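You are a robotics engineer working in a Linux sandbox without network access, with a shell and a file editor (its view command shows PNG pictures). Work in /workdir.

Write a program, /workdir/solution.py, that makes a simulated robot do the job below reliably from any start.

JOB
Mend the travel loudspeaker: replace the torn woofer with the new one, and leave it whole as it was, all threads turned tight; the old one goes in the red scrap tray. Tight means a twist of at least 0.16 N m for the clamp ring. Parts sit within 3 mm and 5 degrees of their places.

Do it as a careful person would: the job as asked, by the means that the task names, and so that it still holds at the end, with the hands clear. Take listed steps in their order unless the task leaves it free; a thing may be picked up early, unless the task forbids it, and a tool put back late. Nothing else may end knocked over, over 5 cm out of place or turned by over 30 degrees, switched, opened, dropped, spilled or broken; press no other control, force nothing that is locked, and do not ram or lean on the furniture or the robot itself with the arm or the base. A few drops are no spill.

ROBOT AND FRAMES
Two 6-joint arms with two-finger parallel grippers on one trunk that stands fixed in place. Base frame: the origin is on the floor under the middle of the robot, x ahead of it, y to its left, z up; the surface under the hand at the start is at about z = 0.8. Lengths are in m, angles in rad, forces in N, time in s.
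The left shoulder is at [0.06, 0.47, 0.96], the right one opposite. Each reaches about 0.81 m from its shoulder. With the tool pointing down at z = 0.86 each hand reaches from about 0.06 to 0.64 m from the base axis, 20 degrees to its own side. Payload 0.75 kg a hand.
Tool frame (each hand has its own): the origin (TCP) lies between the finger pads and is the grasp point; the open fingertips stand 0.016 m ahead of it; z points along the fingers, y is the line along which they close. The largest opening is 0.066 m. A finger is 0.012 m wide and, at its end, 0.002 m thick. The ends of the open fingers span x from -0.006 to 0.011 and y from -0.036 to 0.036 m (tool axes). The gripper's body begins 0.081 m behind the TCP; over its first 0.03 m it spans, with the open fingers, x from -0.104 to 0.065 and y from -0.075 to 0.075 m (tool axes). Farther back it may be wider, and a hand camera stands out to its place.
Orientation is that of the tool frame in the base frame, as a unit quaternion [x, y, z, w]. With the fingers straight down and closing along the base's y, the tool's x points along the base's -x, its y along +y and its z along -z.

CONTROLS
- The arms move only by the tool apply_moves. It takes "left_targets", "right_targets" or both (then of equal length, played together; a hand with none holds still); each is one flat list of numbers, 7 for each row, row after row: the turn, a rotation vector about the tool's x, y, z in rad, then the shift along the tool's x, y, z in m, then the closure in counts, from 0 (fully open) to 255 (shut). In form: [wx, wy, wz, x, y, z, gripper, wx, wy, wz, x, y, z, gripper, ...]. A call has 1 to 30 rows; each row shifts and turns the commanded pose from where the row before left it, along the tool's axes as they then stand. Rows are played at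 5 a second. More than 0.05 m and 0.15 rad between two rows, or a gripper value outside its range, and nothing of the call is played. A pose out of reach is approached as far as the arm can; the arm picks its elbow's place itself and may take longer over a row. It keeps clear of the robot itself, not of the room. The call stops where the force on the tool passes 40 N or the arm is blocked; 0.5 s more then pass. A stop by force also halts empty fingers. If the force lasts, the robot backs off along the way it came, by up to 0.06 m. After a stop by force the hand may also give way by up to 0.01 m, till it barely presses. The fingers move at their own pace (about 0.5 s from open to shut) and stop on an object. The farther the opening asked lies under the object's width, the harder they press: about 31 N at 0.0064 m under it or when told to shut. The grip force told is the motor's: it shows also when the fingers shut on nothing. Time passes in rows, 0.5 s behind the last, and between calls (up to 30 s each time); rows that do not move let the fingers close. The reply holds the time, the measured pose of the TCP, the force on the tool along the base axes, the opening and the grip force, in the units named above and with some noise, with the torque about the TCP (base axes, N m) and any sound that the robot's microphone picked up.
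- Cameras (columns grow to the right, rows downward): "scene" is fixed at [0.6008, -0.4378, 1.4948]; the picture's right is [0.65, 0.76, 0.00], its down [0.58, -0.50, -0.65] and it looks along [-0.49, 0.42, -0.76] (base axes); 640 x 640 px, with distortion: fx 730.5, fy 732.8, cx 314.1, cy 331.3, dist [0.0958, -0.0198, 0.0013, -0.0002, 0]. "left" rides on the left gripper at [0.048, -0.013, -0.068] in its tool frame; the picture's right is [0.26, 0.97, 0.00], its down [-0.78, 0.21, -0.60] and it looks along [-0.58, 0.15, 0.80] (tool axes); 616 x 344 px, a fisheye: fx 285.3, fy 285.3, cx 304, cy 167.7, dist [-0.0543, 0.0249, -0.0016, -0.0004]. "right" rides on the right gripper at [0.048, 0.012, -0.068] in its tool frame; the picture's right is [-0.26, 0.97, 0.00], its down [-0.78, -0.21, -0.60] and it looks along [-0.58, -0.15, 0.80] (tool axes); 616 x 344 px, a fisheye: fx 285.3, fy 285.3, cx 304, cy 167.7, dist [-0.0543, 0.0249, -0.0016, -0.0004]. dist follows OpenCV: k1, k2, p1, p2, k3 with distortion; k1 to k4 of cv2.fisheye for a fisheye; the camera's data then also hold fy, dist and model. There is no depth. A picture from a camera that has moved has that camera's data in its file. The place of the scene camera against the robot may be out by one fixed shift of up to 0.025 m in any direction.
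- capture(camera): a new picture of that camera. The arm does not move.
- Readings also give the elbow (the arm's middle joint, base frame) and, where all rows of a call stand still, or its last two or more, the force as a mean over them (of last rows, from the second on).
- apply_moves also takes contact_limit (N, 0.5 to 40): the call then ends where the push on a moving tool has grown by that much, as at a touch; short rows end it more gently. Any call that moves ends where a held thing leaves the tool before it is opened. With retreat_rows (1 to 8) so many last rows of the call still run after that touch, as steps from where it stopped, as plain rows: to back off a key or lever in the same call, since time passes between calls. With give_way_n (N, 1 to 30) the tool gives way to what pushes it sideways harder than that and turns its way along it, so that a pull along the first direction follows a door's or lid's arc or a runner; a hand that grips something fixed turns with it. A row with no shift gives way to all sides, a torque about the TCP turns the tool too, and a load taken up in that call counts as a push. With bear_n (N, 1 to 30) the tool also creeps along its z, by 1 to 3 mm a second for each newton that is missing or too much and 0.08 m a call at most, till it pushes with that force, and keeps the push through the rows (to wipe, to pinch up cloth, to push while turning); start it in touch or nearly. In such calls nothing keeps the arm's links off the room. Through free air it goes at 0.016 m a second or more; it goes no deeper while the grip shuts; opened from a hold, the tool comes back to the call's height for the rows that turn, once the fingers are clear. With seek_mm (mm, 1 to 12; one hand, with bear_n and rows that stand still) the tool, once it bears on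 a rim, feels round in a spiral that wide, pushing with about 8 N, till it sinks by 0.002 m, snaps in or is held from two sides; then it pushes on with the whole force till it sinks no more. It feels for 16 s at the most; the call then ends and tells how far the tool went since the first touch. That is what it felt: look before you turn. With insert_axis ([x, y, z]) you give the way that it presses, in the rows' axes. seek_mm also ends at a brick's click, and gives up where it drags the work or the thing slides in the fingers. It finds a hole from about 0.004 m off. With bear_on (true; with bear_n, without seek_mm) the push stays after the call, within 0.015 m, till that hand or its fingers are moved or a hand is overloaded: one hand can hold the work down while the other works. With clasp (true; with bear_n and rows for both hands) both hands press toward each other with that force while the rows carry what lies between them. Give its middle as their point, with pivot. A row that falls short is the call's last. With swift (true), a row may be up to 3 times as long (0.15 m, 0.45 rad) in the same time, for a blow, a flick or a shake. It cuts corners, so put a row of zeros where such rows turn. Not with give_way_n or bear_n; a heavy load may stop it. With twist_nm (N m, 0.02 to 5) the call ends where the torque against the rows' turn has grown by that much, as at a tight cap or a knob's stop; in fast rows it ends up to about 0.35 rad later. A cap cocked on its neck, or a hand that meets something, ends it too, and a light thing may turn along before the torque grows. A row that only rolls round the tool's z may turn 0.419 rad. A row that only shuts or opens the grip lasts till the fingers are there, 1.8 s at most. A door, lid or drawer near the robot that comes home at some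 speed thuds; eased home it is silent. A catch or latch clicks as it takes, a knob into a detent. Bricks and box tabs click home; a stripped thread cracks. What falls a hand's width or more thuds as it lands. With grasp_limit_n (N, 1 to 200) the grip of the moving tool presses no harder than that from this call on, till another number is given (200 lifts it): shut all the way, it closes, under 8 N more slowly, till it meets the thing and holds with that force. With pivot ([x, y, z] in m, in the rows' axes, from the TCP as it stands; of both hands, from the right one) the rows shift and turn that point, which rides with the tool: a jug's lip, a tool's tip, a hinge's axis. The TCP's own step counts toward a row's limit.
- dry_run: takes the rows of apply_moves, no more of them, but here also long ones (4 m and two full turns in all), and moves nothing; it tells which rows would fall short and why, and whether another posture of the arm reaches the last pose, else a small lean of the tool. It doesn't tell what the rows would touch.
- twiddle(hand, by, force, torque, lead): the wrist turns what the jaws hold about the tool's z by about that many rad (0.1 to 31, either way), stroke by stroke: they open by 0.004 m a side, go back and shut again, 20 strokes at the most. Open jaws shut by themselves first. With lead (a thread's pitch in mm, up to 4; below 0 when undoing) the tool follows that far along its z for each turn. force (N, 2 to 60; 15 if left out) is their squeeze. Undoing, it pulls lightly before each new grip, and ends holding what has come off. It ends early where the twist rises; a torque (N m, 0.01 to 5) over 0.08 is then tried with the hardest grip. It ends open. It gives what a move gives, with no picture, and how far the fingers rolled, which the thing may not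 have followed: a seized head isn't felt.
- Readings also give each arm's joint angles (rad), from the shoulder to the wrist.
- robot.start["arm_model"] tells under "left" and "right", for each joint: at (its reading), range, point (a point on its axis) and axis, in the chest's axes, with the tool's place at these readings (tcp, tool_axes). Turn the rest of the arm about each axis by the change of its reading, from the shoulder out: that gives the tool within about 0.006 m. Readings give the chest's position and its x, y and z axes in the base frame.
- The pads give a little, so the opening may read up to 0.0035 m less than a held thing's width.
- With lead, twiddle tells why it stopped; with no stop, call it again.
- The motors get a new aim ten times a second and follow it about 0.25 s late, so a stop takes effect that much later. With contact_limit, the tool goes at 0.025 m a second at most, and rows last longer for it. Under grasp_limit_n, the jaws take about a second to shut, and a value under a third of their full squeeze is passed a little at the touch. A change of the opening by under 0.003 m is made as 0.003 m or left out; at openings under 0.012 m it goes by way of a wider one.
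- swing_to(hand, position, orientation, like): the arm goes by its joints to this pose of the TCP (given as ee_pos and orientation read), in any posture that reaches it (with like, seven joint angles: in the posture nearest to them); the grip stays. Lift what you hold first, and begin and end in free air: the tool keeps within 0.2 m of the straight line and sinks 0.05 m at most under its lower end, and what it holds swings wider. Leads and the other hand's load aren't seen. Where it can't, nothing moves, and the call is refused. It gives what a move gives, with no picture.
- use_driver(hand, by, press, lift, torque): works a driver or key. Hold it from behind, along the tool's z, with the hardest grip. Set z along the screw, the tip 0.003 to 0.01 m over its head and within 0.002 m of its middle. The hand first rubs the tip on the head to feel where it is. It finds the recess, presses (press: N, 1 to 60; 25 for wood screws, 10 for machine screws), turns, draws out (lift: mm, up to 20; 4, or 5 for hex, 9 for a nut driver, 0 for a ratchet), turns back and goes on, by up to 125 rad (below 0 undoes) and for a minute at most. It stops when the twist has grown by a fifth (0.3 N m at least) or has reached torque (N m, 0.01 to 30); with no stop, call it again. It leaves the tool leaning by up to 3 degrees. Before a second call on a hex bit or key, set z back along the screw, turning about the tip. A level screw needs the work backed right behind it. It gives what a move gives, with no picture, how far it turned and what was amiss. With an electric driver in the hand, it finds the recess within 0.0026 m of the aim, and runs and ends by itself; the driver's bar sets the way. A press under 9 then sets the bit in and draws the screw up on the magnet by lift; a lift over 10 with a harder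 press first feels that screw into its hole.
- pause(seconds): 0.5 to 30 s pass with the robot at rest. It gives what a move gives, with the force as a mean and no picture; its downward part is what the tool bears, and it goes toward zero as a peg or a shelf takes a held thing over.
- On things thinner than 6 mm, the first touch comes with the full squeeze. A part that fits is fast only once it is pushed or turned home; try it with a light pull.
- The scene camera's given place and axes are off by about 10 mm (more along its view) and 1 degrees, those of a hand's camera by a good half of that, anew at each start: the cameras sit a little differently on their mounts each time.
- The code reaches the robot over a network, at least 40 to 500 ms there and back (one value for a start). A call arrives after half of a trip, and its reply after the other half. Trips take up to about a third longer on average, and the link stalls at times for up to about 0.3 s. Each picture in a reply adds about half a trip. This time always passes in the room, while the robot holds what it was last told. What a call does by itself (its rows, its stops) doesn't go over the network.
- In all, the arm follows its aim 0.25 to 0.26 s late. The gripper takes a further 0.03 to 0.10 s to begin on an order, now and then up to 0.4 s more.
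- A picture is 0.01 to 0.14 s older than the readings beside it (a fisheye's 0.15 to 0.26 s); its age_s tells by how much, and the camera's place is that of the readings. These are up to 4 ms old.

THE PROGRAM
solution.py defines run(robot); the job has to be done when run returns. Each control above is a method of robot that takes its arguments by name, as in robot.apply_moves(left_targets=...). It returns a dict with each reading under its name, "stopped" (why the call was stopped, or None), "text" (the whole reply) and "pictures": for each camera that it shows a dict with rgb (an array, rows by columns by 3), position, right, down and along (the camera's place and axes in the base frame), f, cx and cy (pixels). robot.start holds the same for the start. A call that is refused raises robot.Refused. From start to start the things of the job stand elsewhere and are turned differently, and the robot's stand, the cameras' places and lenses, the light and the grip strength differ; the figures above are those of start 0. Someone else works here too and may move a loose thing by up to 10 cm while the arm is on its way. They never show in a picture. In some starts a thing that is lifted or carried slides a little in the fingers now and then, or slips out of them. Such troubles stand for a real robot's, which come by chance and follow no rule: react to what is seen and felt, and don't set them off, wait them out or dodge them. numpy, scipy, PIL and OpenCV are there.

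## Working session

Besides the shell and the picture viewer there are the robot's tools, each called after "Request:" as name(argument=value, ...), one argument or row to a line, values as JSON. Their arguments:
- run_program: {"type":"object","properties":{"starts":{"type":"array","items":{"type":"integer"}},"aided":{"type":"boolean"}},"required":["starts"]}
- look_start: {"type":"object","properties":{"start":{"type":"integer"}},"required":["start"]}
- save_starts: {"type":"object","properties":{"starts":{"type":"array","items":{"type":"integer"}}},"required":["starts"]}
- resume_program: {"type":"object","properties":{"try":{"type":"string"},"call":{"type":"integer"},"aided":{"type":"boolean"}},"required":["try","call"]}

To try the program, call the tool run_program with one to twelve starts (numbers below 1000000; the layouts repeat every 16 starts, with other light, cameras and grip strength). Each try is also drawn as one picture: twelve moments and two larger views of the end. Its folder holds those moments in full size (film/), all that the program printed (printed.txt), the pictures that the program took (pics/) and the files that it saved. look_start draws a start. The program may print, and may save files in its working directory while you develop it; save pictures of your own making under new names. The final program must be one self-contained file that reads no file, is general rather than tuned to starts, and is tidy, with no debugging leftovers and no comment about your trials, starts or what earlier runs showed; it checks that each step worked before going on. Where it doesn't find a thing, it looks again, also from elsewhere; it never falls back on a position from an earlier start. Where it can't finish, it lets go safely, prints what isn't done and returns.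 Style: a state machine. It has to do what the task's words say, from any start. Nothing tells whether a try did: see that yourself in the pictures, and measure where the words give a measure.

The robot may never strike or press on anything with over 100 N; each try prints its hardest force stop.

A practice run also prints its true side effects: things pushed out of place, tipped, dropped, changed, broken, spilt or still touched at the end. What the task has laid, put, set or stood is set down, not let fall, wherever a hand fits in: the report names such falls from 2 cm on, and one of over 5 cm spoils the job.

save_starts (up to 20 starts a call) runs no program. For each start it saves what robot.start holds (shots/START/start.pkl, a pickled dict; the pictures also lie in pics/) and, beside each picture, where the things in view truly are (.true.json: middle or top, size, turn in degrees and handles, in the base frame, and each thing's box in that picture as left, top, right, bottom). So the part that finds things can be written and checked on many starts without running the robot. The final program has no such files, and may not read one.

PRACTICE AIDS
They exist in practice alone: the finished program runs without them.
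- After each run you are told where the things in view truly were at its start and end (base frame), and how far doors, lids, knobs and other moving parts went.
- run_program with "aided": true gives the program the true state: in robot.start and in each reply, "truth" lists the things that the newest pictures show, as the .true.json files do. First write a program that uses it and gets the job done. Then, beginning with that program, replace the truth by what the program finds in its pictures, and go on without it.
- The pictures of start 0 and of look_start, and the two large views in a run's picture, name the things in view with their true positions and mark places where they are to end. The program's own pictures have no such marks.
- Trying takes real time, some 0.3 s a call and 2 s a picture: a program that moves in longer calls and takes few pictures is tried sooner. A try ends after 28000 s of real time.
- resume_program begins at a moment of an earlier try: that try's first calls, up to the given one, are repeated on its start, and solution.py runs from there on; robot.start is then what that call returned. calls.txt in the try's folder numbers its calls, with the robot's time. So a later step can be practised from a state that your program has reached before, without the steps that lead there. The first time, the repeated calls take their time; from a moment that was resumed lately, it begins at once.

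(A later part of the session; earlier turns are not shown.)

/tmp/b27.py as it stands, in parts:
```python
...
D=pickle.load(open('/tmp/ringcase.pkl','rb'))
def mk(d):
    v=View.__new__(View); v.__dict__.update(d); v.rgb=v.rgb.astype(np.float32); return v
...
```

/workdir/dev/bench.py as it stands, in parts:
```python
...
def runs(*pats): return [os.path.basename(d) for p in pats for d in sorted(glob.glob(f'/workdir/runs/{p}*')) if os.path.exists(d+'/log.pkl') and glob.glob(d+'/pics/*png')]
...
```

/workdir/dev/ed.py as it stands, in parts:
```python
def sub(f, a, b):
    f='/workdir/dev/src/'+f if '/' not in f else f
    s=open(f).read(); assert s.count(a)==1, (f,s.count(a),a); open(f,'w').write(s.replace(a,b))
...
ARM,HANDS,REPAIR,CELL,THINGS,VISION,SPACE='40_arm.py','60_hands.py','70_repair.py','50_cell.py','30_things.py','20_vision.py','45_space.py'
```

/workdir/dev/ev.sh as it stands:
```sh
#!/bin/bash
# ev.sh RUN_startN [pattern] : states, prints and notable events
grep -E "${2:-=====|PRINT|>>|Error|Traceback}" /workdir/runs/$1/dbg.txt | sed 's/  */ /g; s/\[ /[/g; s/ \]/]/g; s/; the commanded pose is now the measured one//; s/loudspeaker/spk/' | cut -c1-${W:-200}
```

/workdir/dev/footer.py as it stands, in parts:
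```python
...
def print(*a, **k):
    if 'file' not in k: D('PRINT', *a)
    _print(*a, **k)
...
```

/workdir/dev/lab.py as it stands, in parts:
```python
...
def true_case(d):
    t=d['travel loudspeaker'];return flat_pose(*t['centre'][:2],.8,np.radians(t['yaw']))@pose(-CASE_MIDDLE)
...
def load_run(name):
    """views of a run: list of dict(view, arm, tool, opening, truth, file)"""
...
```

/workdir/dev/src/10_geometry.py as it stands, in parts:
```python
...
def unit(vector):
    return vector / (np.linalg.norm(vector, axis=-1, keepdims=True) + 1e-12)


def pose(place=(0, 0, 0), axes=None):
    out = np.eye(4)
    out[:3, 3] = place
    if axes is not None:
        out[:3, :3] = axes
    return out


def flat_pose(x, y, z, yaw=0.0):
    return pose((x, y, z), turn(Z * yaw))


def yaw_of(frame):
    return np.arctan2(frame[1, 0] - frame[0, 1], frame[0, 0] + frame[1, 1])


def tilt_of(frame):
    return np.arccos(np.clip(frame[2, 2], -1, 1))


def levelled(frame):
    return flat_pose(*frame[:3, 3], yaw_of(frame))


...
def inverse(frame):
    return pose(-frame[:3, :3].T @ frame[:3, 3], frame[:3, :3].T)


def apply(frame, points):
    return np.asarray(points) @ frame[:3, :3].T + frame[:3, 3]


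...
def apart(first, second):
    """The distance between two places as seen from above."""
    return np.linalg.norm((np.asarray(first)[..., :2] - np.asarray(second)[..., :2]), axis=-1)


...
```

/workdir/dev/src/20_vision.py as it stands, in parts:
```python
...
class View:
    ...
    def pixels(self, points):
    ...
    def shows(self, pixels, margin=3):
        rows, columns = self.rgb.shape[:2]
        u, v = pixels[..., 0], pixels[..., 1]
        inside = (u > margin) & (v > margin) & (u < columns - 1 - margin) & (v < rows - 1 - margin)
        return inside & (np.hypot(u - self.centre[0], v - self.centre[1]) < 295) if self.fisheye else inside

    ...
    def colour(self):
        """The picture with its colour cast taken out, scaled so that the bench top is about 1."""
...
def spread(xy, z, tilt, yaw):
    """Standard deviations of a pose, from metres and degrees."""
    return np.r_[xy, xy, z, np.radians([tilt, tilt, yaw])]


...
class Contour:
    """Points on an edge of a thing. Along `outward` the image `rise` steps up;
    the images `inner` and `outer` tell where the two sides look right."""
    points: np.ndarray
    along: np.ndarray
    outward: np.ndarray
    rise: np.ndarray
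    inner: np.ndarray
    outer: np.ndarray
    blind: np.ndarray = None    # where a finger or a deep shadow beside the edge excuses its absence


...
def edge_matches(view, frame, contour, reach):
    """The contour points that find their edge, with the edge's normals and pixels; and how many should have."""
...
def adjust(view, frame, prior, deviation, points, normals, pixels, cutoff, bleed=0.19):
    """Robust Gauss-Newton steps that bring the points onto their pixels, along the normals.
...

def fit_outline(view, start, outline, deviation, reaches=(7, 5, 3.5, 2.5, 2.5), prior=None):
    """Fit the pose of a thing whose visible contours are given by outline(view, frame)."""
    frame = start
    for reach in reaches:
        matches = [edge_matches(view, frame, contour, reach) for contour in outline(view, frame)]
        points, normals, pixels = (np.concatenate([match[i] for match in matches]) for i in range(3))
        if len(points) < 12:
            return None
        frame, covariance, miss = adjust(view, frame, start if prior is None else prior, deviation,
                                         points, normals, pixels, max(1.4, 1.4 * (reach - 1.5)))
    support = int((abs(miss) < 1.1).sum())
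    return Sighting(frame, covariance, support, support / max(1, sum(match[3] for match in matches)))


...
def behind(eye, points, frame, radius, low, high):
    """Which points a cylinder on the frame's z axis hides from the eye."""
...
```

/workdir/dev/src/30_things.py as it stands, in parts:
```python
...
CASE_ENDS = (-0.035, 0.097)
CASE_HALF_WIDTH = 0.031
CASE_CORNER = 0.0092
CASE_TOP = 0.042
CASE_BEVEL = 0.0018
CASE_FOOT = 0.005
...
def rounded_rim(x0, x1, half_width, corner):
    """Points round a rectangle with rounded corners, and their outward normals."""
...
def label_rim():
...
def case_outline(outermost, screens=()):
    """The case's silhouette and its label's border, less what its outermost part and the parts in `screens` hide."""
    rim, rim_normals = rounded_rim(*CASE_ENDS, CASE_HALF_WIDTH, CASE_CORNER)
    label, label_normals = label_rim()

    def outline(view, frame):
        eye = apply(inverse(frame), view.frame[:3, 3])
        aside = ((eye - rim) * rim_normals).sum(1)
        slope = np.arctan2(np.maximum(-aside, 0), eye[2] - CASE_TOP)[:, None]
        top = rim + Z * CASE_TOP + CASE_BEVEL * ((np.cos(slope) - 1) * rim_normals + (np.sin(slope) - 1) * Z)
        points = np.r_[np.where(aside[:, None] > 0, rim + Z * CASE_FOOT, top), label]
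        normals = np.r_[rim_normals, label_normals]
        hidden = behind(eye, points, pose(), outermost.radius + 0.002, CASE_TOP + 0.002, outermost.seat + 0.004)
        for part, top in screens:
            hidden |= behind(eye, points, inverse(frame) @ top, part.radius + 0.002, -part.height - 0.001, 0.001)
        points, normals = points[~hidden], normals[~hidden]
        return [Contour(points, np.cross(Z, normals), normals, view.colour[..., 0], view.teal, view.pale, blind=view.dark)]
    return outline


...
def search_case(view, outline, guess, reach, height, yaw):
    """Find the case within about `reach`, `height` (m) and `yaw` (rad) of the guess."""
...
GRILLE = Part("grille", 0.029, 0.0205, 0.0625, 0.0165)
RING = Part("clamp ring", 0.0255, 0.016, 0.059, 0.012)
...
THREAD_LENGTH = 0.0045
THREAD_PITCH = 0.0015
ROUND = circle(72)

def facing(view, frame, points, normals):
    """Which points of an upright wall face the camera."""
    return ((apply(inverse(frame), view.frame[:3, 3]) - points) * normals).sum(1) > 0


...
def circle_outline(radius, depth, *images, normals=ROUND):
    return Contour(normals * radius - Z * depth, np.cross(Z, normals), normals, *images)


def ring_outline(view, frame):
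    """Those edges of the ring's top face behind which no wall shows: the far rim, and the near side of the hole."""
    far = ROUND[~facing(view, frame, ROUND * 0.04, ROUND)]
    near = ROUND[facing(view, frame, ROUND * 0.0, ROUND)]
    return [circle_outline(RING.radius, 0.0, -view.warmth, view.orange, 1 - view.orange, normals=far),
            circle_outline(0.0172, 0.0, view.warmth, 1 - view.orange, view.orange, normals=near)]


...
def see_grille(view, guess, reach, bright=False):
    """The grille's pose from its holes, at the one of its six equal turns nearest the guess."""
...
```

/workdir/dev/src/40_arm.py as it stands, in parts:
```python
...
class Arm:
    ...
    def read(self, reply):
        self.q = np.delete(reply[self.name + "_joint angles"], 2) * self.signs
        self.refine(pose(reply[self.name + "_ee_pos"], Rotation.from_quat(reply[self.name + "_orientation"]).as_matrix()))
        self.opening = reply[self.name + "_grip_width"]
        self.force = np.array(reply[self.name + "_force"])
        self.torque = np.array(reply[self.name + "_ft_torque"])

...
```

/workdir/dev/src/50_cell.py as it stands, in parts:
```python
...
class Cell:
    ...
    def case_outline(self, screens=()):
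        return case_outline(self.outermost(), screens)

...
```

```bash
cd /workdir; cat /tmp/b26.py; echo ------; cat /tmp/b27.py; echo ------; cat /tmp/b28.py; echo -----; cat /tmp/b29.py; echo ----; cat dev/ed.py; cat dev/bench.py; cat dev/lab.py
```

```text
exec(open('/workdir/dev/bench.py').read())
data=[]
for run in runs('061','062','065','066'):
    for v in load_run(run):
        T=v['truth']; view=v['view']
        if not all(n in T for n in('travel loudspeaker','clamp ring')) or v['opening']<.06: continue
        if T['travel loudspeaker']['tilt']>0: continue
        C=true_case(T); r=np.array(T['clamp ring']['centre'])
        if apart(r,C[:3,3])>.003 or r[2]>.858 or T['clamp ring']['tilt']>0: continue
        if 'round grille' in T and apart(T['round grille']['centre'],r)<.05: continue
        if np.linalg.norm(view.frame[:3,3]-r)>.16 or not view.shows(view.pixels(r),30): continue
        out=case_outline(RING); s=fit_outline(view,search_case(view,out,C,0.015,0.005,0.05),out,spread(0.004,0.003,1.0,3))
        if not s or s.share<.7: continue
        seat=levelled(s.frame@pose(Z*.048))@pose(Z*(r[2]-.8+.008-.048))
        ring=see_part(view,RING,seat,0.008,0.003,3)
        if not ring or ring.share<.8: continue
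        data.append(dict(run=run,pic=v['pic'],view=view,case=s,ring=ring,ztrue=r[2]+.008))
        for k in ('smooth','saturation','neutral','dull','grey','red','yellow','orange','warmth'): view.__dict__.pop(k,None)
        view.rgb=view.rgb.astype(np.uint8)
        for k in ('colour','teal','pale','dark'): view.__dict__.pop(k,None)
rows=[]
for d in data:
    s=d['case']; seat=levelled(s.frame@pose(Z*.048)); eye=apply(inverse(seat),d['view'].frame[:3,3]); m=apply(inverse(seat),d['ring'].frame[:3,3])
    rows.append([np.degrees(np.arctan2(eye[1],eye[0])),np.hypot(*eye[:2])*1e3,m[0]*1e3,m[1]*1e3,(m[2]+.848-d['ztrue'])*1e3,np.degrees(tilt_of(s.frame)),s.support])
rows=np.array(rows); print(len(rows))
for a in range(-180,180,30):
    k=(rows[:,0]>=a)&(rows[:,0]<a+30)
    if k.any(): print(a,k.sum(),'mean',rows[k,1:].mean(0),'sd',rows[k,2:5].std(0),'max',abs(rows[k,2:4]).max(0))
pickle.dump([(d['run'],d['pic'],d['view'].__dict__,d['case'].frame,d['ring'].frame,d['ztrue']) for d in data],open('/tmp/ringcase.pkl','wb'))
for d,r in zip(data,rows):
    if np.hypot(r[2],r[3])>1.3: print(d['run'],d['pic'],r)
------
exec(open('/workdir/dev/bench.py').read())
D=pickle.load(open('/tmp/ringcase.pkl','rb'))
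def mk(d):
    v=View.__new__(View); v.__dict__.update(d); v.rgb=v.rgb.astype(np.float32); return v
if __name__=='__main__':
  ims=[]
  for run,pic,d,case,ring,z in D:
    if (run,pic) not in(('062_start12',50),('066_start14',8)): continue
    view=mk(d); out=case_outline(RING)
    im=cv2.resize(bgr(view),None,fx=4,fy=4,interpolation=cv2.INTER_CUBIC); im=np.clip((im/255.)**.6*255,0,255).astype(np.uint8)
    good=flat_pose(*ring[:2,3],case[2,3],yaw_of(case))
    for fr,col in((case,(255,0,255)),(good,(0,255,255))):
        c=out(view,fr)[0]
        for u in view.pixels(apply(fr,c.points)): cv2.circle(im,tuple(np.round(u*4+1.5).astype(int).tolist()),2,col,-1)
    c=(view.pixels(ring[:3,3])*4).astype(int); ims.append(im[:1050,max(0,c[0]-420):max(0,c[0]-420)+760])
  cv2.imwrite('/tmp/m.png',np.hstack(ims))
------
src=open('/tmp/b27.py').read().split("if __name__")[0]; exec(src)
rim,nor=rounded_rim(*CASE_ENDS,CASE_HALF_WIDTH,CASE_CORNER)
rows=[]; strips=[]
for run,pic,d,case,ring,z in D:
    view=mk(d); eye=view.frame[:3,3]
    cam=unit((eye-ring[:3,3])*[1,1,0]); axis=ring[:3,3]-cam*0.00055
    good=flat_pose(*axis[:2],ring[2,3]-(z-.8)-0.0003,yaw_of(case))
    out=case_outline(RING)
    def top_only(v,f):
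        c=out(v,f)[0]; k=c.points[:,2]>.02
        return [Contour(c.points[k],c.along[k],c.outward[k],c.rise,c.inner,c.outer,c.blind)]
    s=fit_outline(view,good,top_only,spread(.0003,.0006,0.5,2),(3.5,2.5,2.5))
    if not s: continue
    f=s.frame; e=apply(inverse(f),eye); aside=((e-rim)*nor).sum(1)
    offs=np.arange(-8,4,.1)*1e-3
    for i in np.nonzero(aside>0.004)[0]:
        P=apply(f,rim[i]+Z*.005+nor[i]*offs[:,None]); px=view.pixels(P)
        if not view.shows(px,5).all() or sample(view.clear,px).min()<.9: continue
        r,g,b=[sample(c,px) for c in np.moveaxis(view.colour,-1,0)]
        t=(np.minimum(g,b)-r)/(np.maximum(g,b)+.05)
        if t[:8].mean()<.22 or t[-10:].mean()>.1: continue
        half=(t[:8].mean()+t[-10:].mean())/2; j=np.nonzero(t>half)[0].max()
        m=edge_matches(view,f,Contour(rim[i:i+1]+Z*.005,np.cross(Z,nor[i:i+1]),nor[i:i+1],view.colour[...,0],view.teal,view.pale),7)
        em=np.nan
        if len(m[0]): em=offs[np.argmin(abs((px-m[2][0])@m[1][0]))]*1e3
        rows.append([aside[i]/(e[2]-.005),offs[j]*1e3,abs(nor[i,0])>.9,abs(nor[i,1])>.9,em])
rows=np.array(rows); print(len(rows))
for name,k in(('end',rows[:,2]>0),('side',rows[:,3]>0),('corner',rows[:,2]+rows[:,3]==0)):
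    for a in np.arange(0,.5,.06):
        kk=k&(rows[:,0]>=a)&(rows[:,0]<a+.06)
        if kk.sum()>10: print(name,'tan %.2f'%rows[kk,0].mean(),kk.sum(),'teal edge at',np.percentile(rows[kk,1],[25,50,75]),'matched',np.isfinite(rows[kk,4]).mean().round(2),np.nanpercentile(rows[kk,4],[10,50,90]))
-----
exec(open('/workdir/dev/bench.py').read())
items=[]
for s in (0,3,12):
    st,d=shot(s); v=View(st['pictures']['scene']); items.append((f'scene {s}',crop(v,np.array(d['travel loudspeaker']['centre']),.085,480)))
V=load_run('062_start12')
for v in V[:6:2]:
    items.append((f"p{v['pic']}",crop(v['view'],np.array(v['truth']['travel loudspeaker']['centre']),.085,480)))
sheet(items,3,1)
----
def sub(f, a, b):
    f='/workdir/dev/src/'+f if '/' not in f else f
    s=open(f).read(); assert s.count(a)==1, (f,s.count(a),a); open(f,'w').write(s.replace(a,b))
def between(f, a, b, new):
    """replace from marker a up to (not including) marker b"""
    f='/workdir/dev/src/'+f if '/' not in f else f
    s=open(f).read(); assert s.count(a)==1,(f,s.count(a),a); i=s.index(a); j=len(s) if b is None else s.index(b,i+1); open(f,'w').write(s[:i]+new+s[j:])
ARM,HANDS,REPAIR,CELL,THINGS,VISION,SPACE='40_arm.py','60_hands.py','70_repair.py','50_cell.py','30_things.py','20_vision.py','45_space.py'
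# bench.py : helpers to replay vision on all saved hand pictures
exec(open('/workdir/dev/lab.py').read())
NAMES={GRILLE:'round grille',RING:'clamp ring',TORN:'torn woofer',NEW:'new woofer',TRAY:'scrap tray'}
def runs(*pats): return [os.path.basename(d) for p in pats for d in sorted(glob.glob(f'/workdir/runs/{p}*')) if os.path.exists(d+'/log.pkl') and glob.glob(d+'/pics/*png')]
def true_top(T,part):
    t=T[NAMES[part]]; return flat_pose(*(np.array(t['centre'])+Z*part.height/2),np.radians(t['yaw']))
def sheet(items,cols=4,scale=.5,out='/tmp/m.png'):
    ims=[]
    for label,im in items:
        im=cv2.resize(im,None,fx=scale,fy=scale,interpolation=cv2.INTER_AREA); cv2.putText(im,label,(3,12),0,.42,(0,255,255),1); ims.append(im)
    while len(ims)%cols: ims.append(0*ims[0])
    cv2.imwrite(out,np.vstack([np.hstack(ims[i:i+cols]) for i in range(0,len(ims),cols)]))
def crop(v,point,half=.045,size=200,img=None):
    c=v.pixels(point); r=half*v.focal[0]/np.linalg.norm(point-v.frame[:3,3]); s=size/2/r
    return cv2.warpAffine(bgr(v) if img is None else img,np.array([[s,0,size/2-s*c[0]],[0,s,size/2-s*c[1]]]),(size,size),flags=cv2.INTER_CUBIC)
def finger_cover(v,tool,opening,points):
    """share of the points that the fingers hide (rough)"""
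    eye=v.frame[:3,3]; b=hand_balls(opening,np.zeros(3))[7:]; c=apply(tool,b[:,:3]); d=unit(points-eye)
    t=((c-eye)@d.T).T; dist=np.linalg.norm(eye+d[:,None]*t[...,None]-c,axis=2)
    return (dist<b[:,3]*.8).any(1).mean()
# dev helpers for offline work: exec(open('dev/lab.py').read())
import pickle,glob,time,sys,json,os
for _f in sorted(glob.glob('/workdir/dev/src/*.py')): exec(compile(open(_f).read(),_f,'exec'))
sys.path.insert(0,'/workdir/dev')
from mont import mont
np.set_printoptions(precision=2,suppress=True,linewidth=200)
U=np.array([1e3,1e3,1e3,57.3,57.3,57.3])
def shot(s):
    st=pickle.load(open(f'/workdir/shots/{s}/start.pkl','rb'));d={}
    for c in ['scene','left','right']:
        for t in json.load(open(f'/workdir/shots/{s}/pics/000_{c}.true.json'))['things']: d.setdefault(t['name'],t)
    return st,d
def true_case(d):
    t=d['travel loudspeaker'];return flat_pose(*t['centre'][:2],.8,np.radians(t['yaw']))@pose(-CASE_MIDDLE)
def bgr(v): return np.ascontiguousarray(v.rgb[...,::-1].astype(np.uint8))
def load_run(name):
    """views of a run: list of dict(view, arm, tool, opening, truth, file)"""
    d=glob.glob(f'/workdir/runs/{name}*')[0]
    LOG,V=pickle.load(open(d+'/log.pkl','rb'))
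    caps=[(k['camera'],r['pictures'][k['camera']]) for m,k,r in LOG if m=='capture']
    files=sorted(glob.glob(d+'/pics/*.png'),key=lambda f:(int(os.path.basename(f).split('_')[0]),f))[-len(caps):]
    out=[]
    for pic,name,frame,tool,opening,truth in V:
        p=dict(caps[pic-1][1]);p['rgb']=cv2.imread(files[pic-1])[...,::-1]
        v=View(p,frame); mask_fingers(v,tool,opening)
        out.append(dict(view=v,arm=name,tool=tool,opening=opening,truth=truth,file=os.path.basename(files[pic-1])[:-4],pic=pic))
    return out
def rectify(v,frame,half=0.032,res=0.0001,img=None):
    a=span(half,res);g=grid(a,a);P=apply(frame,np.c_[g[:,1],-g[:,0],0*g[:,0]]);px=v.pixels(P).reshape(len(a),len(a),2).astype(np.float32)
    return cv2.remap(bgr(v) if img is None else img,px[...,0],px[...,1],cv2.INTER_CUBIC)
def plot(series, w=1500, h=230, out='/tmp/m.png'):
    """series: list of (title, [(x, y, bgr), ...])"""
    ims=[]
    for title,sets in series:
        im=np.full((h,w,3),255,np.uint8); xs=np.concatenate([s[0] for s in sets]); ys=np.concatenate([s[1] for s in sets])
        x0,x1=xs.min(),xs.max(); y0,y1=np.percentile(ys,[0.5,99.5]); y1+=1e-9
        fx=lambda x:(40+(np.asarray(x)-x0)/(x1-x0+1e-9)*(w-50)).astype(int); fy=lambda y:(h-15-(np.clip(y,y0,y1)-y0)/(y1-y0)*(h-25)).astype(int)
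        st=10**np.floor(np.log10((y1-y0)/2))
        for v in np.arange(np.ceil(y0/st),y1/st)*st: cv2.line(im,(40,int(fy(v))),(w,int(fy(v))),(220,220,220)); cv2.putText(im,f'{v:g}',(0,int(fy(v))+4),0,.4,(0,0,0))
        st=10**np.floor(np.log10((x1-x0)/3))
        for v in np.arange(np.ceil(x0/st),x1/st)*st: cv2.putText(im,f'{v:g}',(int(fx(v))-8,h-2),0,.35,(0,0,0))
        for x,y,c in sets:
            for a,b in zip(fx(x),fy(y)): cv2.circle(im,(int(a),int(b)),2,c,-1)
        cv2.putText(im,title,(45,12),0,.5,(0,0,0)); ims.append(im)
    cv2.imwrite(out,np.vstack(ims))
```

```bash
cd /workdir; cat > /tmp/b30.py <<'EOF'
src=open('/tmp/b27.py').read().split("if __name__")[0]; exec(src)
rim,rim_normals=rounded_rim(*CASE_ENDS,CASE_HALF_WIDTH,CASE_CORNER)
label,label_normals=label_rim()
def variant(lo,hi,mode='drop'):
    def outline(view, frame):
        eye = apply(inverse(frame), view.frame[:3, 3])
        aside = ((eye - rim) * rim_normals).sum(1)
        slope = np.arctan2(np.maximum(-aside, 0), eye[2] - CASE_TOP)[:, None]
        top = rim + Z * CASE_TOP + CASE_BEVEL * ((np.cos(slope) - 1) * rim_normals + (np.sin(slope) - 1) * Z)
        points = np.r_[np.where(aside[:, None] > 0, rim + Z * CASE_FOOT, top), label]
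        normals = np.r_[rim_normals, label_normals]
        hidden = behind(eye, points, pose(), RING.radius + 0.002, CASE_TOP + 0.002, RING.seat + 0.004)
        t=aside/eye[2]
        hidden[:len(rim)]|=(t>lo)&(t<hi)
        points, normals = points[~hidden], normals[~hidden]
        return [Contour(points, np.cross(Z, normals), normals, view.colour[..., 0], view.teal, view.pale, blind=view.dark)]
    return outline
VS={'base':variant(0,0),'.02-.2':variant(.02,.2),'.03-.16':variant(.03,.16),'.02-.3':variant(.02,.3),'all':variant(.02,9)}
res={k:[] for k in VS}
for run,pic,d,case,ring,z in D:
    view=mk(d); eye=view.frame[:3,3]
    cam=unit((eye-ring[:3,3])*[1,1,0]); axis=ring[:3,3]-cam*0.00055
    for k,out in VS.items():
        s=fit_outline(view,search_case(view,out,case,0.006,0.005,0.05),out,spread(0.004,0.003,1.0,3))
        seat=levelled(s.frame@pose(Z*.048)); m=apply(inverse(seat),axis)
        res[k].append([m[0]*1e3,m[1]*1e3,(m[2]+.848-z)*1e3,np.degrees(tilt_of(s.frame)),s.support,s.share,np.sqrt(np.linalg.eigvalsh(s.covariance[:3,:3]).max())*1e3])
for k,r in res.items():
    r=np.array(r); h=np.hypot(r[:,0],r[:,1]); print(k,'mean',r.mean(0),'sd',r[:,:4].std(0),'xy pct',np.percentile(h,[50,90,97,100]),'z',np.percentile(abs(r[:,2]),[50,90,100]))
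EOF
time python3 /tmp/b30.py
```

```text
base mean [ -0.02  -0.     0.33   0.42 146.47   0.96   0.26] sd [0.38 0.14 0.45 0.66] xy pct [0.14 0.37 0.66 2.9 ] z [0.31 0.97 1.88]
.02-.2 mean [  0.04  -0.1    0.44   0.37 131.33   0.98   0.32] sd [0.25 0.83 1.25 0.33] xy pct [0.13 0.29 0.38 9.56] z [ 0.31  0.96 13.64]
.03-.16 mean [  0.03  -0.02   0.36   0.45 132.63   0.98   0.31] sd [0.16 0.13 0.45 0.64] xy pct [0.13 0.31 0.42 1.08] z [0.31 0.98 1.88]
.02-.3 mean [  0.04  -0.1    0.44   0.37 131.33   0.98   0.32] sd [0.25 0.83 1.25 0.33] xy pct [0.13 0.29 0.38 9.56] z [ 0.31  0.96 13.64]
all mean [  0.04  -0.1    0.44   0.37 131.33   0.98   0.32] sd [0.25 0.83 1.25 0.33] xy pct [0.13 0.29 0.38 9.56] z [ 0.31  0.96 13.64]
real	1m8.285s
user	0m57.130s
sys	0m0.744s
```

```bash
cd /workdir; cat > /tmp/b31.py <<'EOF'
exec(open('/tmp/b30.py').read().split("VS={")[0])
def variant2(tan_hi,lift):
    def outline(view, frame):
        eye = apply(inverse(frame), view.frame[:3, 3])
        aside = ((eye - rim) * rim_normals).sum(1)
        slope = np.arctan2(np.maximum(-aside, 0), eye[2] - CASE_TOP)[:, None]
        top = rim + Z * CASE_TOP + CASE_BEVEL * ((np.cos(slope) - 1) * rim_normals + (np.sin(slope) - 1) * Z)
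        points = np.r_[np.where(aside[:, None] > 0, rim + Z * CASE_FOOT, top), label]
        normals = np.r_[rim_normals, label_normals]
        hidden = behind(eye, points, pose(), RING.radius + 0.002, CASE_TOP + 0.002, RING.seat + 0.004)
        t=aside/eye[2]
        hidden[:len(rim)]|=(t>tan_hi)&(t<lift)
        points, normals = points[~hidden], normals[~hidden]
        return [Contour(points, np.cross(Z, normals), normals, view.colour[..., 0], view.teal, view.pale, blind=view.dark)]
    return outline
VS={'base':variant(0,0),'.03-.16':variant(.03,.16),'.03-.2':variant(.03,.2),'.02-.2':variant(.02,.2),'.04-.2':variant(.04,.2)}
items=[]
for run,pic,d,case,ring,z in D:
    view=mk(d); eye=view.frame[:3,3]
    cam=unit((eye-ring[:3,3])*[1,1,0]); axis=ring[:3,3]-cam*0.00055
    e=apply(inverse(case),eye); t=((e-rim)*rim_normals).sum(1).max()/e[2]
    if t<.02: continue
    row=[]
    for k,out in VS.items():
        s=fit_outline(view,flat_pose(*axis[:2],case[2,3],yaw_of(case)),out,spread(0.004,0.003,1.0,3))
        seat=levelled(s.frame@pose(Z*.048)); m=apply(inverse(seat),axis); row.append(np.hypot(*m[:2])*1e3)
    if max(row)>.5: print(run,pic,'tan',round(t,2),'eye',e*1e3,np.array(row))
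EOF
time python3 /tmp/b31.py
```

```text
062_start10 44 tan 0.03 eye [-22.24  35.77 160.59] [0.51 0.15 0.15 0.15 0.15]
062_start10 48 tan 0.03 eye [-20.94  36.42 159.4 ] [0.56 0.11 0.11 0.11 0.11]
062_start12 50 tan 0.11 eye [-50.84 -28.75 156.75] [2.87 0.19 0.19 0.19 0.19]
062_start15 56 tan 0.04 eye [-24.03  38.02 168.19] [0.51 0.03 0.03 0.03 0.03]
066_start14 8 tan 0.05 eye [-43.68 -24.17 172.6 ] [1.58 0.09 0.09 0.09 0.09]
066_start14 78 tan 0.04 eye [-39.82 -29.72 168.24] [1.05 1.05 1.05 0.97 1.05]
066_start14 137 tan 0.06 eye [-44.25 -20.72 153.64] [1.93 0.21 0.21 0.21 0.24]
real	0m28.445s
user	0m22.795s
sys	0m0.418s
```

```bash
cd /workdir; cat > /tmp/p1.py <<'EOF'
exec(open('/workdir/dev/ed.py').read())
sub(THINGS,'''        points, normals = points[~hidden], normals[~hidden]
        return [Contour(points, np.cross(Z, normals), normals, view.colour[..., 0], view.teal, view.pale, blind=view.dark)]
''','''        vague = np.r_[(aside > 0.03 * eye[2]) & (aside < 0.2 * eye[2]), np.zeros(len(label), bool)]
        return [Contour(points[used], np.cross(Z, normals[used]), normals[used], rise, view.teal, view.pale, view.dark)
                for used, rise in ((~hidden & ~vague, view.colour[..., 0]), (~hidden & vague, None))]
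''')
sub(THINGS,'''    """The case's silhouette and its label's border, less what its outermost part and the parts in `screens` hide."""
''','''    """The case's silhouette and its label's border, less what its outermost part and the parts in `screens` hide.
    A wall that is seen at a grazing angle fades to grey, so its foot has no sharp edge."""
''')
sub(VISION,'''    """Points on an edge of a thing. Along `outward` the image `rise` steps up;
''','''    """Points on an edge of a thing. Along `outward` the image `rise` steps up (None for an edge too vague to fit);
''')
sub(VISION,'''        matches = [edge_matches(view, frame, contour, reach) for contour in outline(view, frame)]
''','''        matches = [edge_matches(view, frame, each, reach) for each in outline(view, frame) if each.rise is not None]
''')
sub(VISION,'''def fit_outline(view, start, outline, deviation, reaches=(7, 5, 3.5, 2.5, 2.5), prior=None):''','''def fit_outline(view, start, outline, deviation, reaches=(7, 5, 3.5, 2.5, 2.5)):''')
sub(VISION,'''        frame, covariance, miss = adjust(view, frame, start if prior is None else prior, deviation,
                                         points, normals, pixels, max(1.4, 1.4 * (reach - 1.5)))
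''','''        cutoff = max(1.4, 1.4 * (reach - 1.5))
        frame, covariance, miss = adjust(view, frame, start, deviation, points, normals, pixels, cutoff)
''')
sub(THINGS,'THREAD_PITCH = 0.0015\n','')
EOF
python3 /tmp/p1.py; grep -n "prior=" dev/src/*.py
cat > /tmp/b32.py <<'EOF'
src=open('/tmp/b27.py').read().split("if __name__")[0]; exec(src)
def rv(ro,ri):
    def ring_outline(view, frame):
        far = ROUND[~facing(view, frame, ROUND * 0.04, ROUND)]
        near = ROUND[facing(view, frame, ROUND * 0.0, ROUND)]
        return [circle_outline(ro, 0.0, -view.warmth, view.orange, 1 - view.orange, normals=far),
            circle_outline(ri, 0.0, view.warmth, 1 - view.orange, view.orange, normals=near)]
    return ring_outline
VS={(a,b):rv(a*1e-3,b*1e-3) for a in (25.5,25.2,24.9) for b in (17.2,17.5,17.8)}
res={k:[] for k in VS}; cs=[]
for run,pic,d,case,ring,z in D[::2]:
    view=mk(d); eye=view.frame[:3,3]
    out=case_outline(RING)
    s=fit_outline(view,search_case(view,out,case,0.006,0.005,0.05),out,spread(0.004,0.003,1.0,3))
    seat=levelled(s.frame@pose(Z*.048))@pose(Z*(z-.848)); cam=unit((eye-seat[:3,3])*[1,1,0]); side=np.cross(Z,cam)
    for k,o in VS.items():
        r=fit_outline(view,seat,o,spread(0.01,0.002,3,10))
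        m=r.frame[:3,3]-seat[:3,3]; res[k].append([m@cam*1e3,m@side*1e3,m[2]*1e3,np.degrees(tilt_of(r.frame)),r.support,np.degrees(r.frame[:3,2]@cam)])
for k,r in res.items():
    r=np.array(r); print(k,'mean',r.mean(0),'sd',r[:,:3].std(0),'max',abs(r[:,:3]).max(0))
EOF
time python3 /tmp/b32.py
```

```text
(25.5, 17.2) mean [ 0.57 -0.04  0.35  0.52 94.43 -0.09] sd [0.15 0.1  0.42] max [0.95 0.39 1.53]
(25.5, 17.5) mean [ 0.3  -0.05  0.29  0.93 88.48 -0.68] sd [0.2  0.14 0.41] max [0.64 0.52 1.28]
(25.5, 17.8) mean [ 0.   -0.07  0.13  1.77 75.13 -1.28] sd [0.23 0.27 0.45] max [0.52 0.72 1.01]
(25.2, 17.2) mean [ 0.71 -0.04  0.93  0.59 85.86 -0.29] sd [0.38 0.11 0.38] max [1.34 0.38 1.82]
(25.2, 17.5) mean [ 0.45 -0.07  0.9   1.27 76.63 -0.83] sd [0.34 0.22 0.27] max [1.01 0.66 1.6 ]
(25.2, 17.8) mean [ 0.23 -0.08  0.89  2.14 68.84 -1.49] sd [0.33 0.35 0.35] max [0.82 0.86 1.7 ]
(24.9, 17.2) mean [ 0.61 -0.05  1.06  0.79 71.22  0.16] sd [0.35 0.12 0.53] max [1.53 0.38 2.96]
(24.9, 17.5) mean [ 0.34 -0.07  0.9   1.36 66.46 -0.08] sd [0.47 0.23 0.65] max [1.3  0.55 2.1 ]
(24.9, 17.8) mean [ 0.17 -0.09  0.98  2.14 62.38 -0.93] sd [0.56 0.36 0.78] max [1.13 0.83 1.97]
real	0m31.050s
user	0m24.221s
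sys	0m0.414s
```

```bash
cd /workdir; cat > /tmp/b33.py <<'EOF'
src=open('/tmp/b27.py').read().split("if __name__")[0]; exec(src)
rows=[]
for run,pic,d,case,ring,z in D:
    view=mk(d); eye=view.frame[:3,3]
    out=case_outline(RING)
    s=fit_outline(view,case,out,spread(0.004,0.003,1.0,3))
    seat=levelled(s.frame@pose(Z*.048))@pose(Z*(z-.848)); cam=unit((eye-seat[:3,3])*[1,1,0]); side=np.cross(Z,cam)
    r=fit_outline(view,seat,ring_outline,spread(0.01,0.002,3,10))
    m=r.frame[:3,3]-seat[:3,3]; e=eye-seat[:3,3]
    rows.append([np.hypot(*e[:2])/e[2],np.linalg.norm(e)*1e3,m@cam*1e3,m@side*1e3,m[2]*1e3])
rows=np.array(rows)
for a in np.arange(.1,.9,.05):
    k=(rows[:,0]>=a)&(rows[:,0]<a+.05)
    if k.any(): print(round(a,2),k.sum(),rows[k].mean(0),rows[k,2].std().round(2))
EOF
time python3 /tmp/b33.py; cat /tmp/drops.py; cat dev/e42.py
```

```text
0.25 2 [ 0.29 94.95  0.17 -0.05 -0.13] 0.08
0.3 3 [ 0.32 99.17  0.4   0.03  0.06] 0.11
0.35 5 [  0.38 107.89   0.44  -0.1    0.43] 0.09
0.4 27 [  0.43 110.57   0.56  -0.08   0.47] 0.13
0.45 41 [  0.48 108.94   0.56  -0.04   0.4 ] 0.19
0.5 24 [  0.52 107.07   0.64  -0.02   0.14] 0.07
0.55 21 [  0.57 106.39   0.57  -0.03   0.24] 0.15
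0.6 2 [  0.61 107.25   0.72  -0.03   0.23] 0.06
import pickle,glob,re,numpy as np,os
np.set_printoptions(precision=1,suppress=True,linewidth=220)
def T(r): return {t['name']:t for t in r.get('truth') or [] if 'centre' in t}
for d in sorted(glob.glob('/workdir/runs/0[4-9]*')):
    if not os.path.exists(d+'/log.pkl') or not os.path.exists(d+'/dbg.txt'): continue
    txt=open(d+'/dbg.txt').read()
    if 'SEAT_RING' not in txt: continue
    L=pickle.load(open(d+'/log.pkl','rb')); LOG=L[0]
    first=int(txt.split()[0][1:]); off=first if first>2 else 0
    marks=[(int(a),b) for a,b in re.findall(r'^\[(\d+) p\d+ t\d+\] ===== (\w+)',txt,re.M)]
    for (a,n),(b,_) in zip(marks,marks[1:]):
        if n!='SEAT_RING': continue
        last={}; drop=None; w0=None
        for i in range(a-off,min(b-off+8,len(LOG))):
            m,k,r=LOG[i]
            if m=='capture':
                t=T(r)
                if drop is not None:
                    g=lambda tt,n:(np.array(tt[n]['centre'])*1e3,tt[n]['yaw'],tt[n]['tilt']) if n in tt else (np.full(3,np.nan),np.nan,np.nan)
                    s0,r0,n0=[g(last,x) for x in('travel loudspeaker','clamp ring','new woofer')]
                    s1,r1,n1=[g(t,x) for x in('travel loudspeaker','clamp ring','new woofer')]
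                    print(os.path.basename(d),drop,'w%.1f'%w0,'ringrel %4.0f wooferrel %4.0f'%((r0[1]-s0[1])%360,(n0[1]-s0[1])%360),'| case moved',np.linalg.norm(s1[0]-s0[0]).round(),round(s1[1]-s0[1]),'woofer dyaw',round(n1[1]-n0[1]) if n1[1]==n1[1] else None,'t',n1[2],'ring z',r1[0][2],'t',r1[2],'dyaw',round(r1[1]-r0[1]) if r1[1]==r1[1] else None); break
                last.update(t)
            elif m=='apply_moves':
                arm='left' if 'left_targets' in k else 'right'
                rows=np.reshape(k[arm+'_targets'],(-1,7))
                if drop is None and rows[-1,6]==0 and 'grasp_limit_n' in k and i>a-off+12: drop=i+off+1
                elif drop is None: w0=r[arm+'_grip_width']*1e3


def state():
    T = _NOW['truth']; g = lambda n: np.r_[np.array(T[n]['centre']) * 1e3, T[n]['yaw'], T[n]['tilt']]
    return np.array([g('travel loudspeaker'), g('clamp ring'), g('new woofer')])
def delta(tag, a):
    b = state(); d = b - a
    kick = abs(d[2, 3] - d[0, 3]) > 3 or np.linalg.norm(d[0, :2]) > 2.5
    return f"{tag}: case {d[0, [0, 1, 3]]} woofer {d[2, 3]:.0f} t{b[2, 4]:.0f} ring z{b[1, 2]:.0f} t{b[1, 4]:.0f} {'KICK' if kick else ''}"
def experiment(r):
    cell = r.cell; rng = np.random.default_rng(SEED)
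    hand = r.fetch(RING, turns_of(cell.seat(RING)))
    for n, off in enumerate(OFFSETS):
        targets = turns_of(cell.seat(RING) @ flat_pose(0, 0, 0, rng.uniform(0, 0.5)))
        seat = r.aim_at_case(hand, targets, THREAD_LENGTH + 0.02)
        a = rng.uniform(0, 6.3); shift = np.array([np.cos(a), np.sin(a), 0]) * off * 1e-3
        hand.settle(hand.holding_at(shifted(seat, shift), THREAD_LENGTH + 0.009), 0.0006, 0.0015)
        r.robot.capture(camera=hand.name); s0 = state()
        hand.set_opening(WIDEST)
        hand.part, cell.where[RING] = None, Place.CASE
        hand.rise(0.008); cell.case_may_have_moved(0.003)
        r.check_seat(hand, RING); one = delta('drop', s0); s1 = state()
        notes = []
        for tries in range(5):
            try:
                s1 = state(); ring = r.grip_ring(hand, rng.uniform(-2, 2)); notes.append(delta('grip', s1) if 'KICK' in delta('grip', s1) else '')
                if tries: hand.screw(ring[:3, 3], -0.4)
                else: hand.screw(ring[:3, 3], -0.1)
                if r.lift_ring(hand, ring): break
                notes.append('case came')
            except Trouble as t:
                notes.append(str(t)[-24:]); r.recover(); cell.where[SPEAKER] = Place.BENCH; cell.where[RING] = Place.CASE
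                hand.go_to_view(cell.case[:3, 3] + Z * 0.05, 0.17); hand.sight_case(0.03)
        D('CYCLE', n, 'aim', shift[:2] * 1e3, 'true', (s0[1] - s0[2])[:3], one, '|', *notes)
        cell.case_may_have_moved(0.02); hand.sight_case(0.03)
SEED = 2; OFFSETS = [0] * 6 + [1.0] * 10 + [1.6] * 10
real	0m20.871s
user	0m17.076s
sys	0m0.343s
```

```bash
cd /workdir; cat > /tmp/b34.py <<'EOF'
exec(open('/workdir/dev/bench.py').read())
rows=[]
for run in runs('061','062'):
    for v in load_run(run):
        T=v['truth']; view=v['view']
        if not all(n in T for n in('travel loudspeaker','round grille')): continue
        if T['travel loudspeaker']['tilt']>0: continue
        C=true_case(T); r=np.array(T['round grille']['centre'])
        if apart(r,C[:3,3])>.003 or r[2]>.8535 or T['round grille']['tilt']>0: continue
        if np.linalg.norm(view.frame[:3,3]-r)>.2 or not view.shows(view.pixels(r),30): continue
        out=case_outline(GRILLE); s=fit_outline(view,search_case(view,out,C,0.02,0.01,0.1),out,spread(0.004,0.003,1.0,3))
        if not s or s.share<.7: continue
        seat=levelled(s.frame@pose(Z*.048))@pose(Z*(.0625-.048))
        g=see_grille(view,seat,0.01)
        if not g: continue
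        eye=view.frame[:3,3]; cam=unit((eye-seat[:3,3])*[1,1,0]); side=np.cross(Z,cam); m=g.frame[:3,3]-seat[:3,3]; e=eye-seat[:3,3]
        rows.append([np.hypot(*e[:2])/e[2],np.linalg.norm(e)*1e3,m@cam*1e3,m@side*1e3,m[2]*1e3])
rows=np.array(rows)
for a in np.arange(0,1.2,.1):
    k=(rows[:,0]>=a)&(rows[:,0]<a+.1)
    if k.any(): print(round(a,2),k.sum(),rows[k].mean(0),rows[k,2:].std(0).round(2))
EOF
time python3 /tmp/b34.py; grep -h CYCLE runs/06[456]*/dbg.txt | cut -c1-90 | head -12
```

```text
0.0 2 [  0.08 128.34  -0.01   0.01   0.15] [0.01 0.02 0.04]
0.1 5 [  0.15 118.63   0.02   0.02   0.24] [0.04 0.03 0.06]
0.2 13 [  0.26 116.99   0.04   0.     0.27] [0.08 0.05 0.12]
0.3 14 [  0.35 113.91   0.     0.03   0.23] [0.09 0.07 0.18]
0.4 3 [  0.45 109.13  -0.06  -0.04  -0.04] [0.02 0.   0.27]
0.5 1 [  0.54 141.94   0.     0.02   0.14] [0. 0. 0.]
0.6 4 [  0.63 126.09  -2.66  -1.72   0.08] [4.86 3.29 0.37]
0.7 1 [ 0.75 93.95  0.01  0.26 -0.32] [0. 0. 0.]
0.8 1 [  0.84 109.85   0.13  -0.17   1.1 ] [0. 0. 0.]
[278 p12 t551] CYCLE 0 aim [ 0. -0.] true [-1.  0. 22.] drop: case [0. 0. 0.] woofer 0 t0 
[288 p12 t564] CYCLE 0 aim [ 0. -0.] true [-1. -1. 21.] drop: case [0. 0. 0.] woofer 0 t0 
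[326 p21 t616] CYCLE 1 aim [-0.  0.] true [ 0.  0. 22.] drop: case [0. 0. 0.] woofer 0 t0 
[370 p30 t675] CYCLE 2 aim [-0.  0.] true [ 1.  0. 23.] drop: case [1. 0. 0.] woofer 1 t0 
[280 p12 t551] CYCLE 0 aim [-0.  0.] true [ 0. -1. 21.] drop: case [0. 0. 0.] woofer 0 t0 
[317 p22 t599] CYCLE 1 aim [-0. -0.] true [ 0. -1. 20.] drop: case [0. 0. 0.] woofer 0 t0 
[357 p32 t652] CYCLE 2 aim [0. 0.] true [ 0. -1. 21.] drop: case [0. 0. 0.] woofer 0 t0 ri
[396 p42 t703] CYCLE 3 aim [-0. -0.] true [ 0. -1. 22.] drop: case [0. 0. 0.] woofer 0 t0 
[439 p52 t761] CYCLE 4 aim [-0. -0.] true [ 1. -1. 21.] drop: case [0. 0. 0.] woofer 0 t0 
[480 p62 t814] CYCLE 5 aim [ 0. -0.] true [ 1. -1. 23.] drop: case [0. 0. 0.] woofer 0 t0 
[527 p72 t874] CYCLE 6 aim [0.4 0.9] true [ 1.  0. 24.] drop: case [0. 0. 0.] woofer -1 t0
[571 p82 t931] CYCLE 7 aim [ 0.8 -0.6] true [ 2. -1. 22.] drop: case [ 0. -1.  1.] woofer 
real	0m31.115s
user	0m20.339s
sys	0m1.252s
```

```bash
cd /workdir; cat > /tmp/p2.py <<'EOF'
exec(open('/workdir/dev/ed.py').read())
sub(THINGS,'''    return [circle_outline(RING.radius, 0.0, -view.warmth, view.orange, 1 - view.orange, normals=far),
            circle_outline(0.0172, 0.0, view.warmth, 1 - view.orange, view.orange, normals=near)]''','''    return [circle_outline(0.0258, 0.001, -view.warmth, view.orange, 1 - view.orange, normals=far),
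            circle_outline(0.0174, 0.001, view.warmth, 1 - view.orange, view.orange, normals=near)]''')
EOF
python3 /tmp/p2.py; python3 /tmp/b33.py; W=230 dev/ev.sh 062_start13 | head -60
```

```text
0.25 2 [ 0.29 94.95 -0.16 -0.05 -0.24] 0.09
0.3 3 [ 0.32 99.17  0.04  0.04 -0.05] 0.11
0.35 5 [  0.38 107.89  -0.01  -0.11   0.26] 0.07
0.4 27 [  0.43 110.57   0.05  -0.08   0.28] 0.12
0.45 41 [  0.48 108.94   0.02  -0.04   0.26] 0.19
0.5 24 [  0.52 107.07   0.07  -0.02   0.02] 0.1
0.55 21 [  0.57 106.39  -0.04  -0.03   0.15] 0.15
0.6 2 [  0.61 107.25   0.06  -0.03   0.16] 0.07
[2 p0 t2] ===== SEARCH spk [495 -91 824] y-46 t0 | grille [474 -68 852] y-46 t0 | ring [474 -68 851] y-46 t0 | torn [474 -68 843] y-46 t0 | new [378 -41 812] y29 t0
[3 p1 t2] ===== CALIBRATE spk [495 -91 824] y-46 t0 | grille [474 -68 852] y-46 t0 | ring [474 -68 851] y-46 t0 | torn [474 -68 843] y-46 t0 | new [378 -41 812] y29 t0
[18 p7 t50] ===== SLIDE spk [495 -91 824] y-46 t0 | grille [474 -68 852] y-46 t0 | ring [474 -68 851] y-46 t0 | torn [474 -68 843] y-46 t0 | new [378 -41 812] y29 t0
[34 p10 t73] ===== PULL_GRILLE spk [488 -98 824] y-44 t0 | grille [466 -76 852] y-45 t0 | ring [466 -76 851] y-44 t0 | torn [466 -77 843] y-44 t0 | new [378 -41 812] y29 t0
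[60 p13 t122] >> apply_moves ['heard: pop']
[72 p15 t145] >> apply_moves ['stopped in row 2 (left hand): the force on the tool passed its limit at 44 N (the readings are from after the stop)']
[72 p15 t145] PRINT pull the grille off: the left arm was stopped in row 2 (left hand): the force on the tool passed its limit at 44 N (the readings are from after the stop)
[75 p15 t148] ===== PUT_DOWN spk [426 27 824] y-19 t0 | grille [397 37 854] y-3 t1 | ring [397 37 851] y-19 t0 | torn [397 37 843] y-22 t0 | new [369 -39 812] y37 t0
[79 p16 t154] >> apply_moves ['stopped in row 12 (left hand): the force on the tool passed its limit at 48 N (the readings are from after the stop)']
[79 p16 t154] PRINT set down what a hand holds: the left arm was stopped in row 12 (left hand): the force on the tool passed its limit at 48 N (the readings are from after the stop)
[82 p16 t156] ===== PUT_DOWN spk [423 36 824] y-27 t0 | grille [395 50 854] y-3 t1 | ring [395 50 851] y-26 t0 | torn [395 50 843] y-29 t0 | new [369 -39 812] y37 t0
[86 p17 t167] >> apply_moves ['stopped in row 10 (left hand): the force on the tool passed its limit at 42 N (the readings are from after the stop)']
[86 p17 t167] PRINT set down what a hand holds: the left arm was stopped in row 10 (left hand): the force on the tool passed its limit at 42 N (the readings are from after the stop)
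[89 p17 t169] ===== PUT_DOWN spk [417 28 824] y-39 t0 | grille [393 47 854] y-92 t0 | ring [393 48 851] y-48 t0 | torn [393 48 843] y-42 t0 | new [369 -39 812] y37 t0
[93 p18 t177] >> apply_moves ['stopped in row 12 (left hand): the force on the tool passed its limit at 43 N (the readings are from after the stop)']
[93 p18 t177] PRINT set down what a hand holds: the left arm was stopped in row 12 (left hand): the force on the tool passed its limit at 43 N (the readings are from after the stop)
[96 p18 t180] ===== PUT_DOWN spk [416 24 824] y-42 t0 | grille [393 45 855] y-149 t3 | ring [393 45 851] y-51 t0 | torn [393 44 843] y-51 t0 | new [369 -39 812] y37 t0
[101 p19 t192] >> apply_moves ['stopped in row 11 (left hand): the force on the tool passed its limit at 45 N (the readings are from after the stop)']
[101 p19 t192] PRINT set down what a hand holds: the left arm was stopped in row 11 (left hand): the force on the tool passed its limit at 45 N (the readings are from after the stop)
[104 p19 t195] ===== PUT_DOWN spk [407 81 824] y61 t0 | grille [392 54 855] y28 t1 | ring [392 54 851] y52 t0 | torn [392 54 843] y52 t0 | new [369 -39 812] y37 t0
[108 p20 t204] >> apply_moves ['stopped in row 11 (left hand): the force on the tool passed its limit at 47 N (the readings are from after the stop)']
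[108 p20 t204] PRINT set down what a hand holds: the left arm was stopped in row 11 (left hand): the force on the tool passed its limit at 47 N (the readings are from after the stop)
[111 p20 t207] ===== PUT_DOWN spk [409 72 824] y65 t0 | grille [396 44 855] y-61 t3 | ring [396 44 851] y56 t0 | torn [397 44 843] y48 t0 | new [369 -39 812] y37 t0
[115 p21 t215] >> apply_moves ['stopped in row 11 (left hand): the force on the tool passed its limit at 46 N (the readings are from after the stop)']
[115 p21 t215] PRINT set down what a hand holds: the left arm was stopped in row 11 (left hand): the force on the tool passed its limit at 46 N (the readings are from after the stop)
[120 p21 t222] >> apply_moves ['stopped in row 12 (left hand): the force on the tool passed its limit at 44 N (the readings are from after the stop)']
[120 p21 t222] PRINT while drawing back: the left arm was stopped in row 12 (left hand): the force on the tool passed its limit at 44 N (the readings are from after the stop)
[121 p21 t227] PRINT Not done: set down what a hand holds; unscrew the clamp ring; put the torn woofer in the scrap tray; put the new woofer in; set the clamp ring on its thread; turn the clamp ring tight; set the grille on; press
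[121 p21 t227] ===== END spk [418 78 824] y66 t0 | grille [351 474 1041] y-93 t37 | ring [406 50 851] y58 t0 | torn [406 50 843] y50 t0 | new [369 -39 812] y37 t0
```

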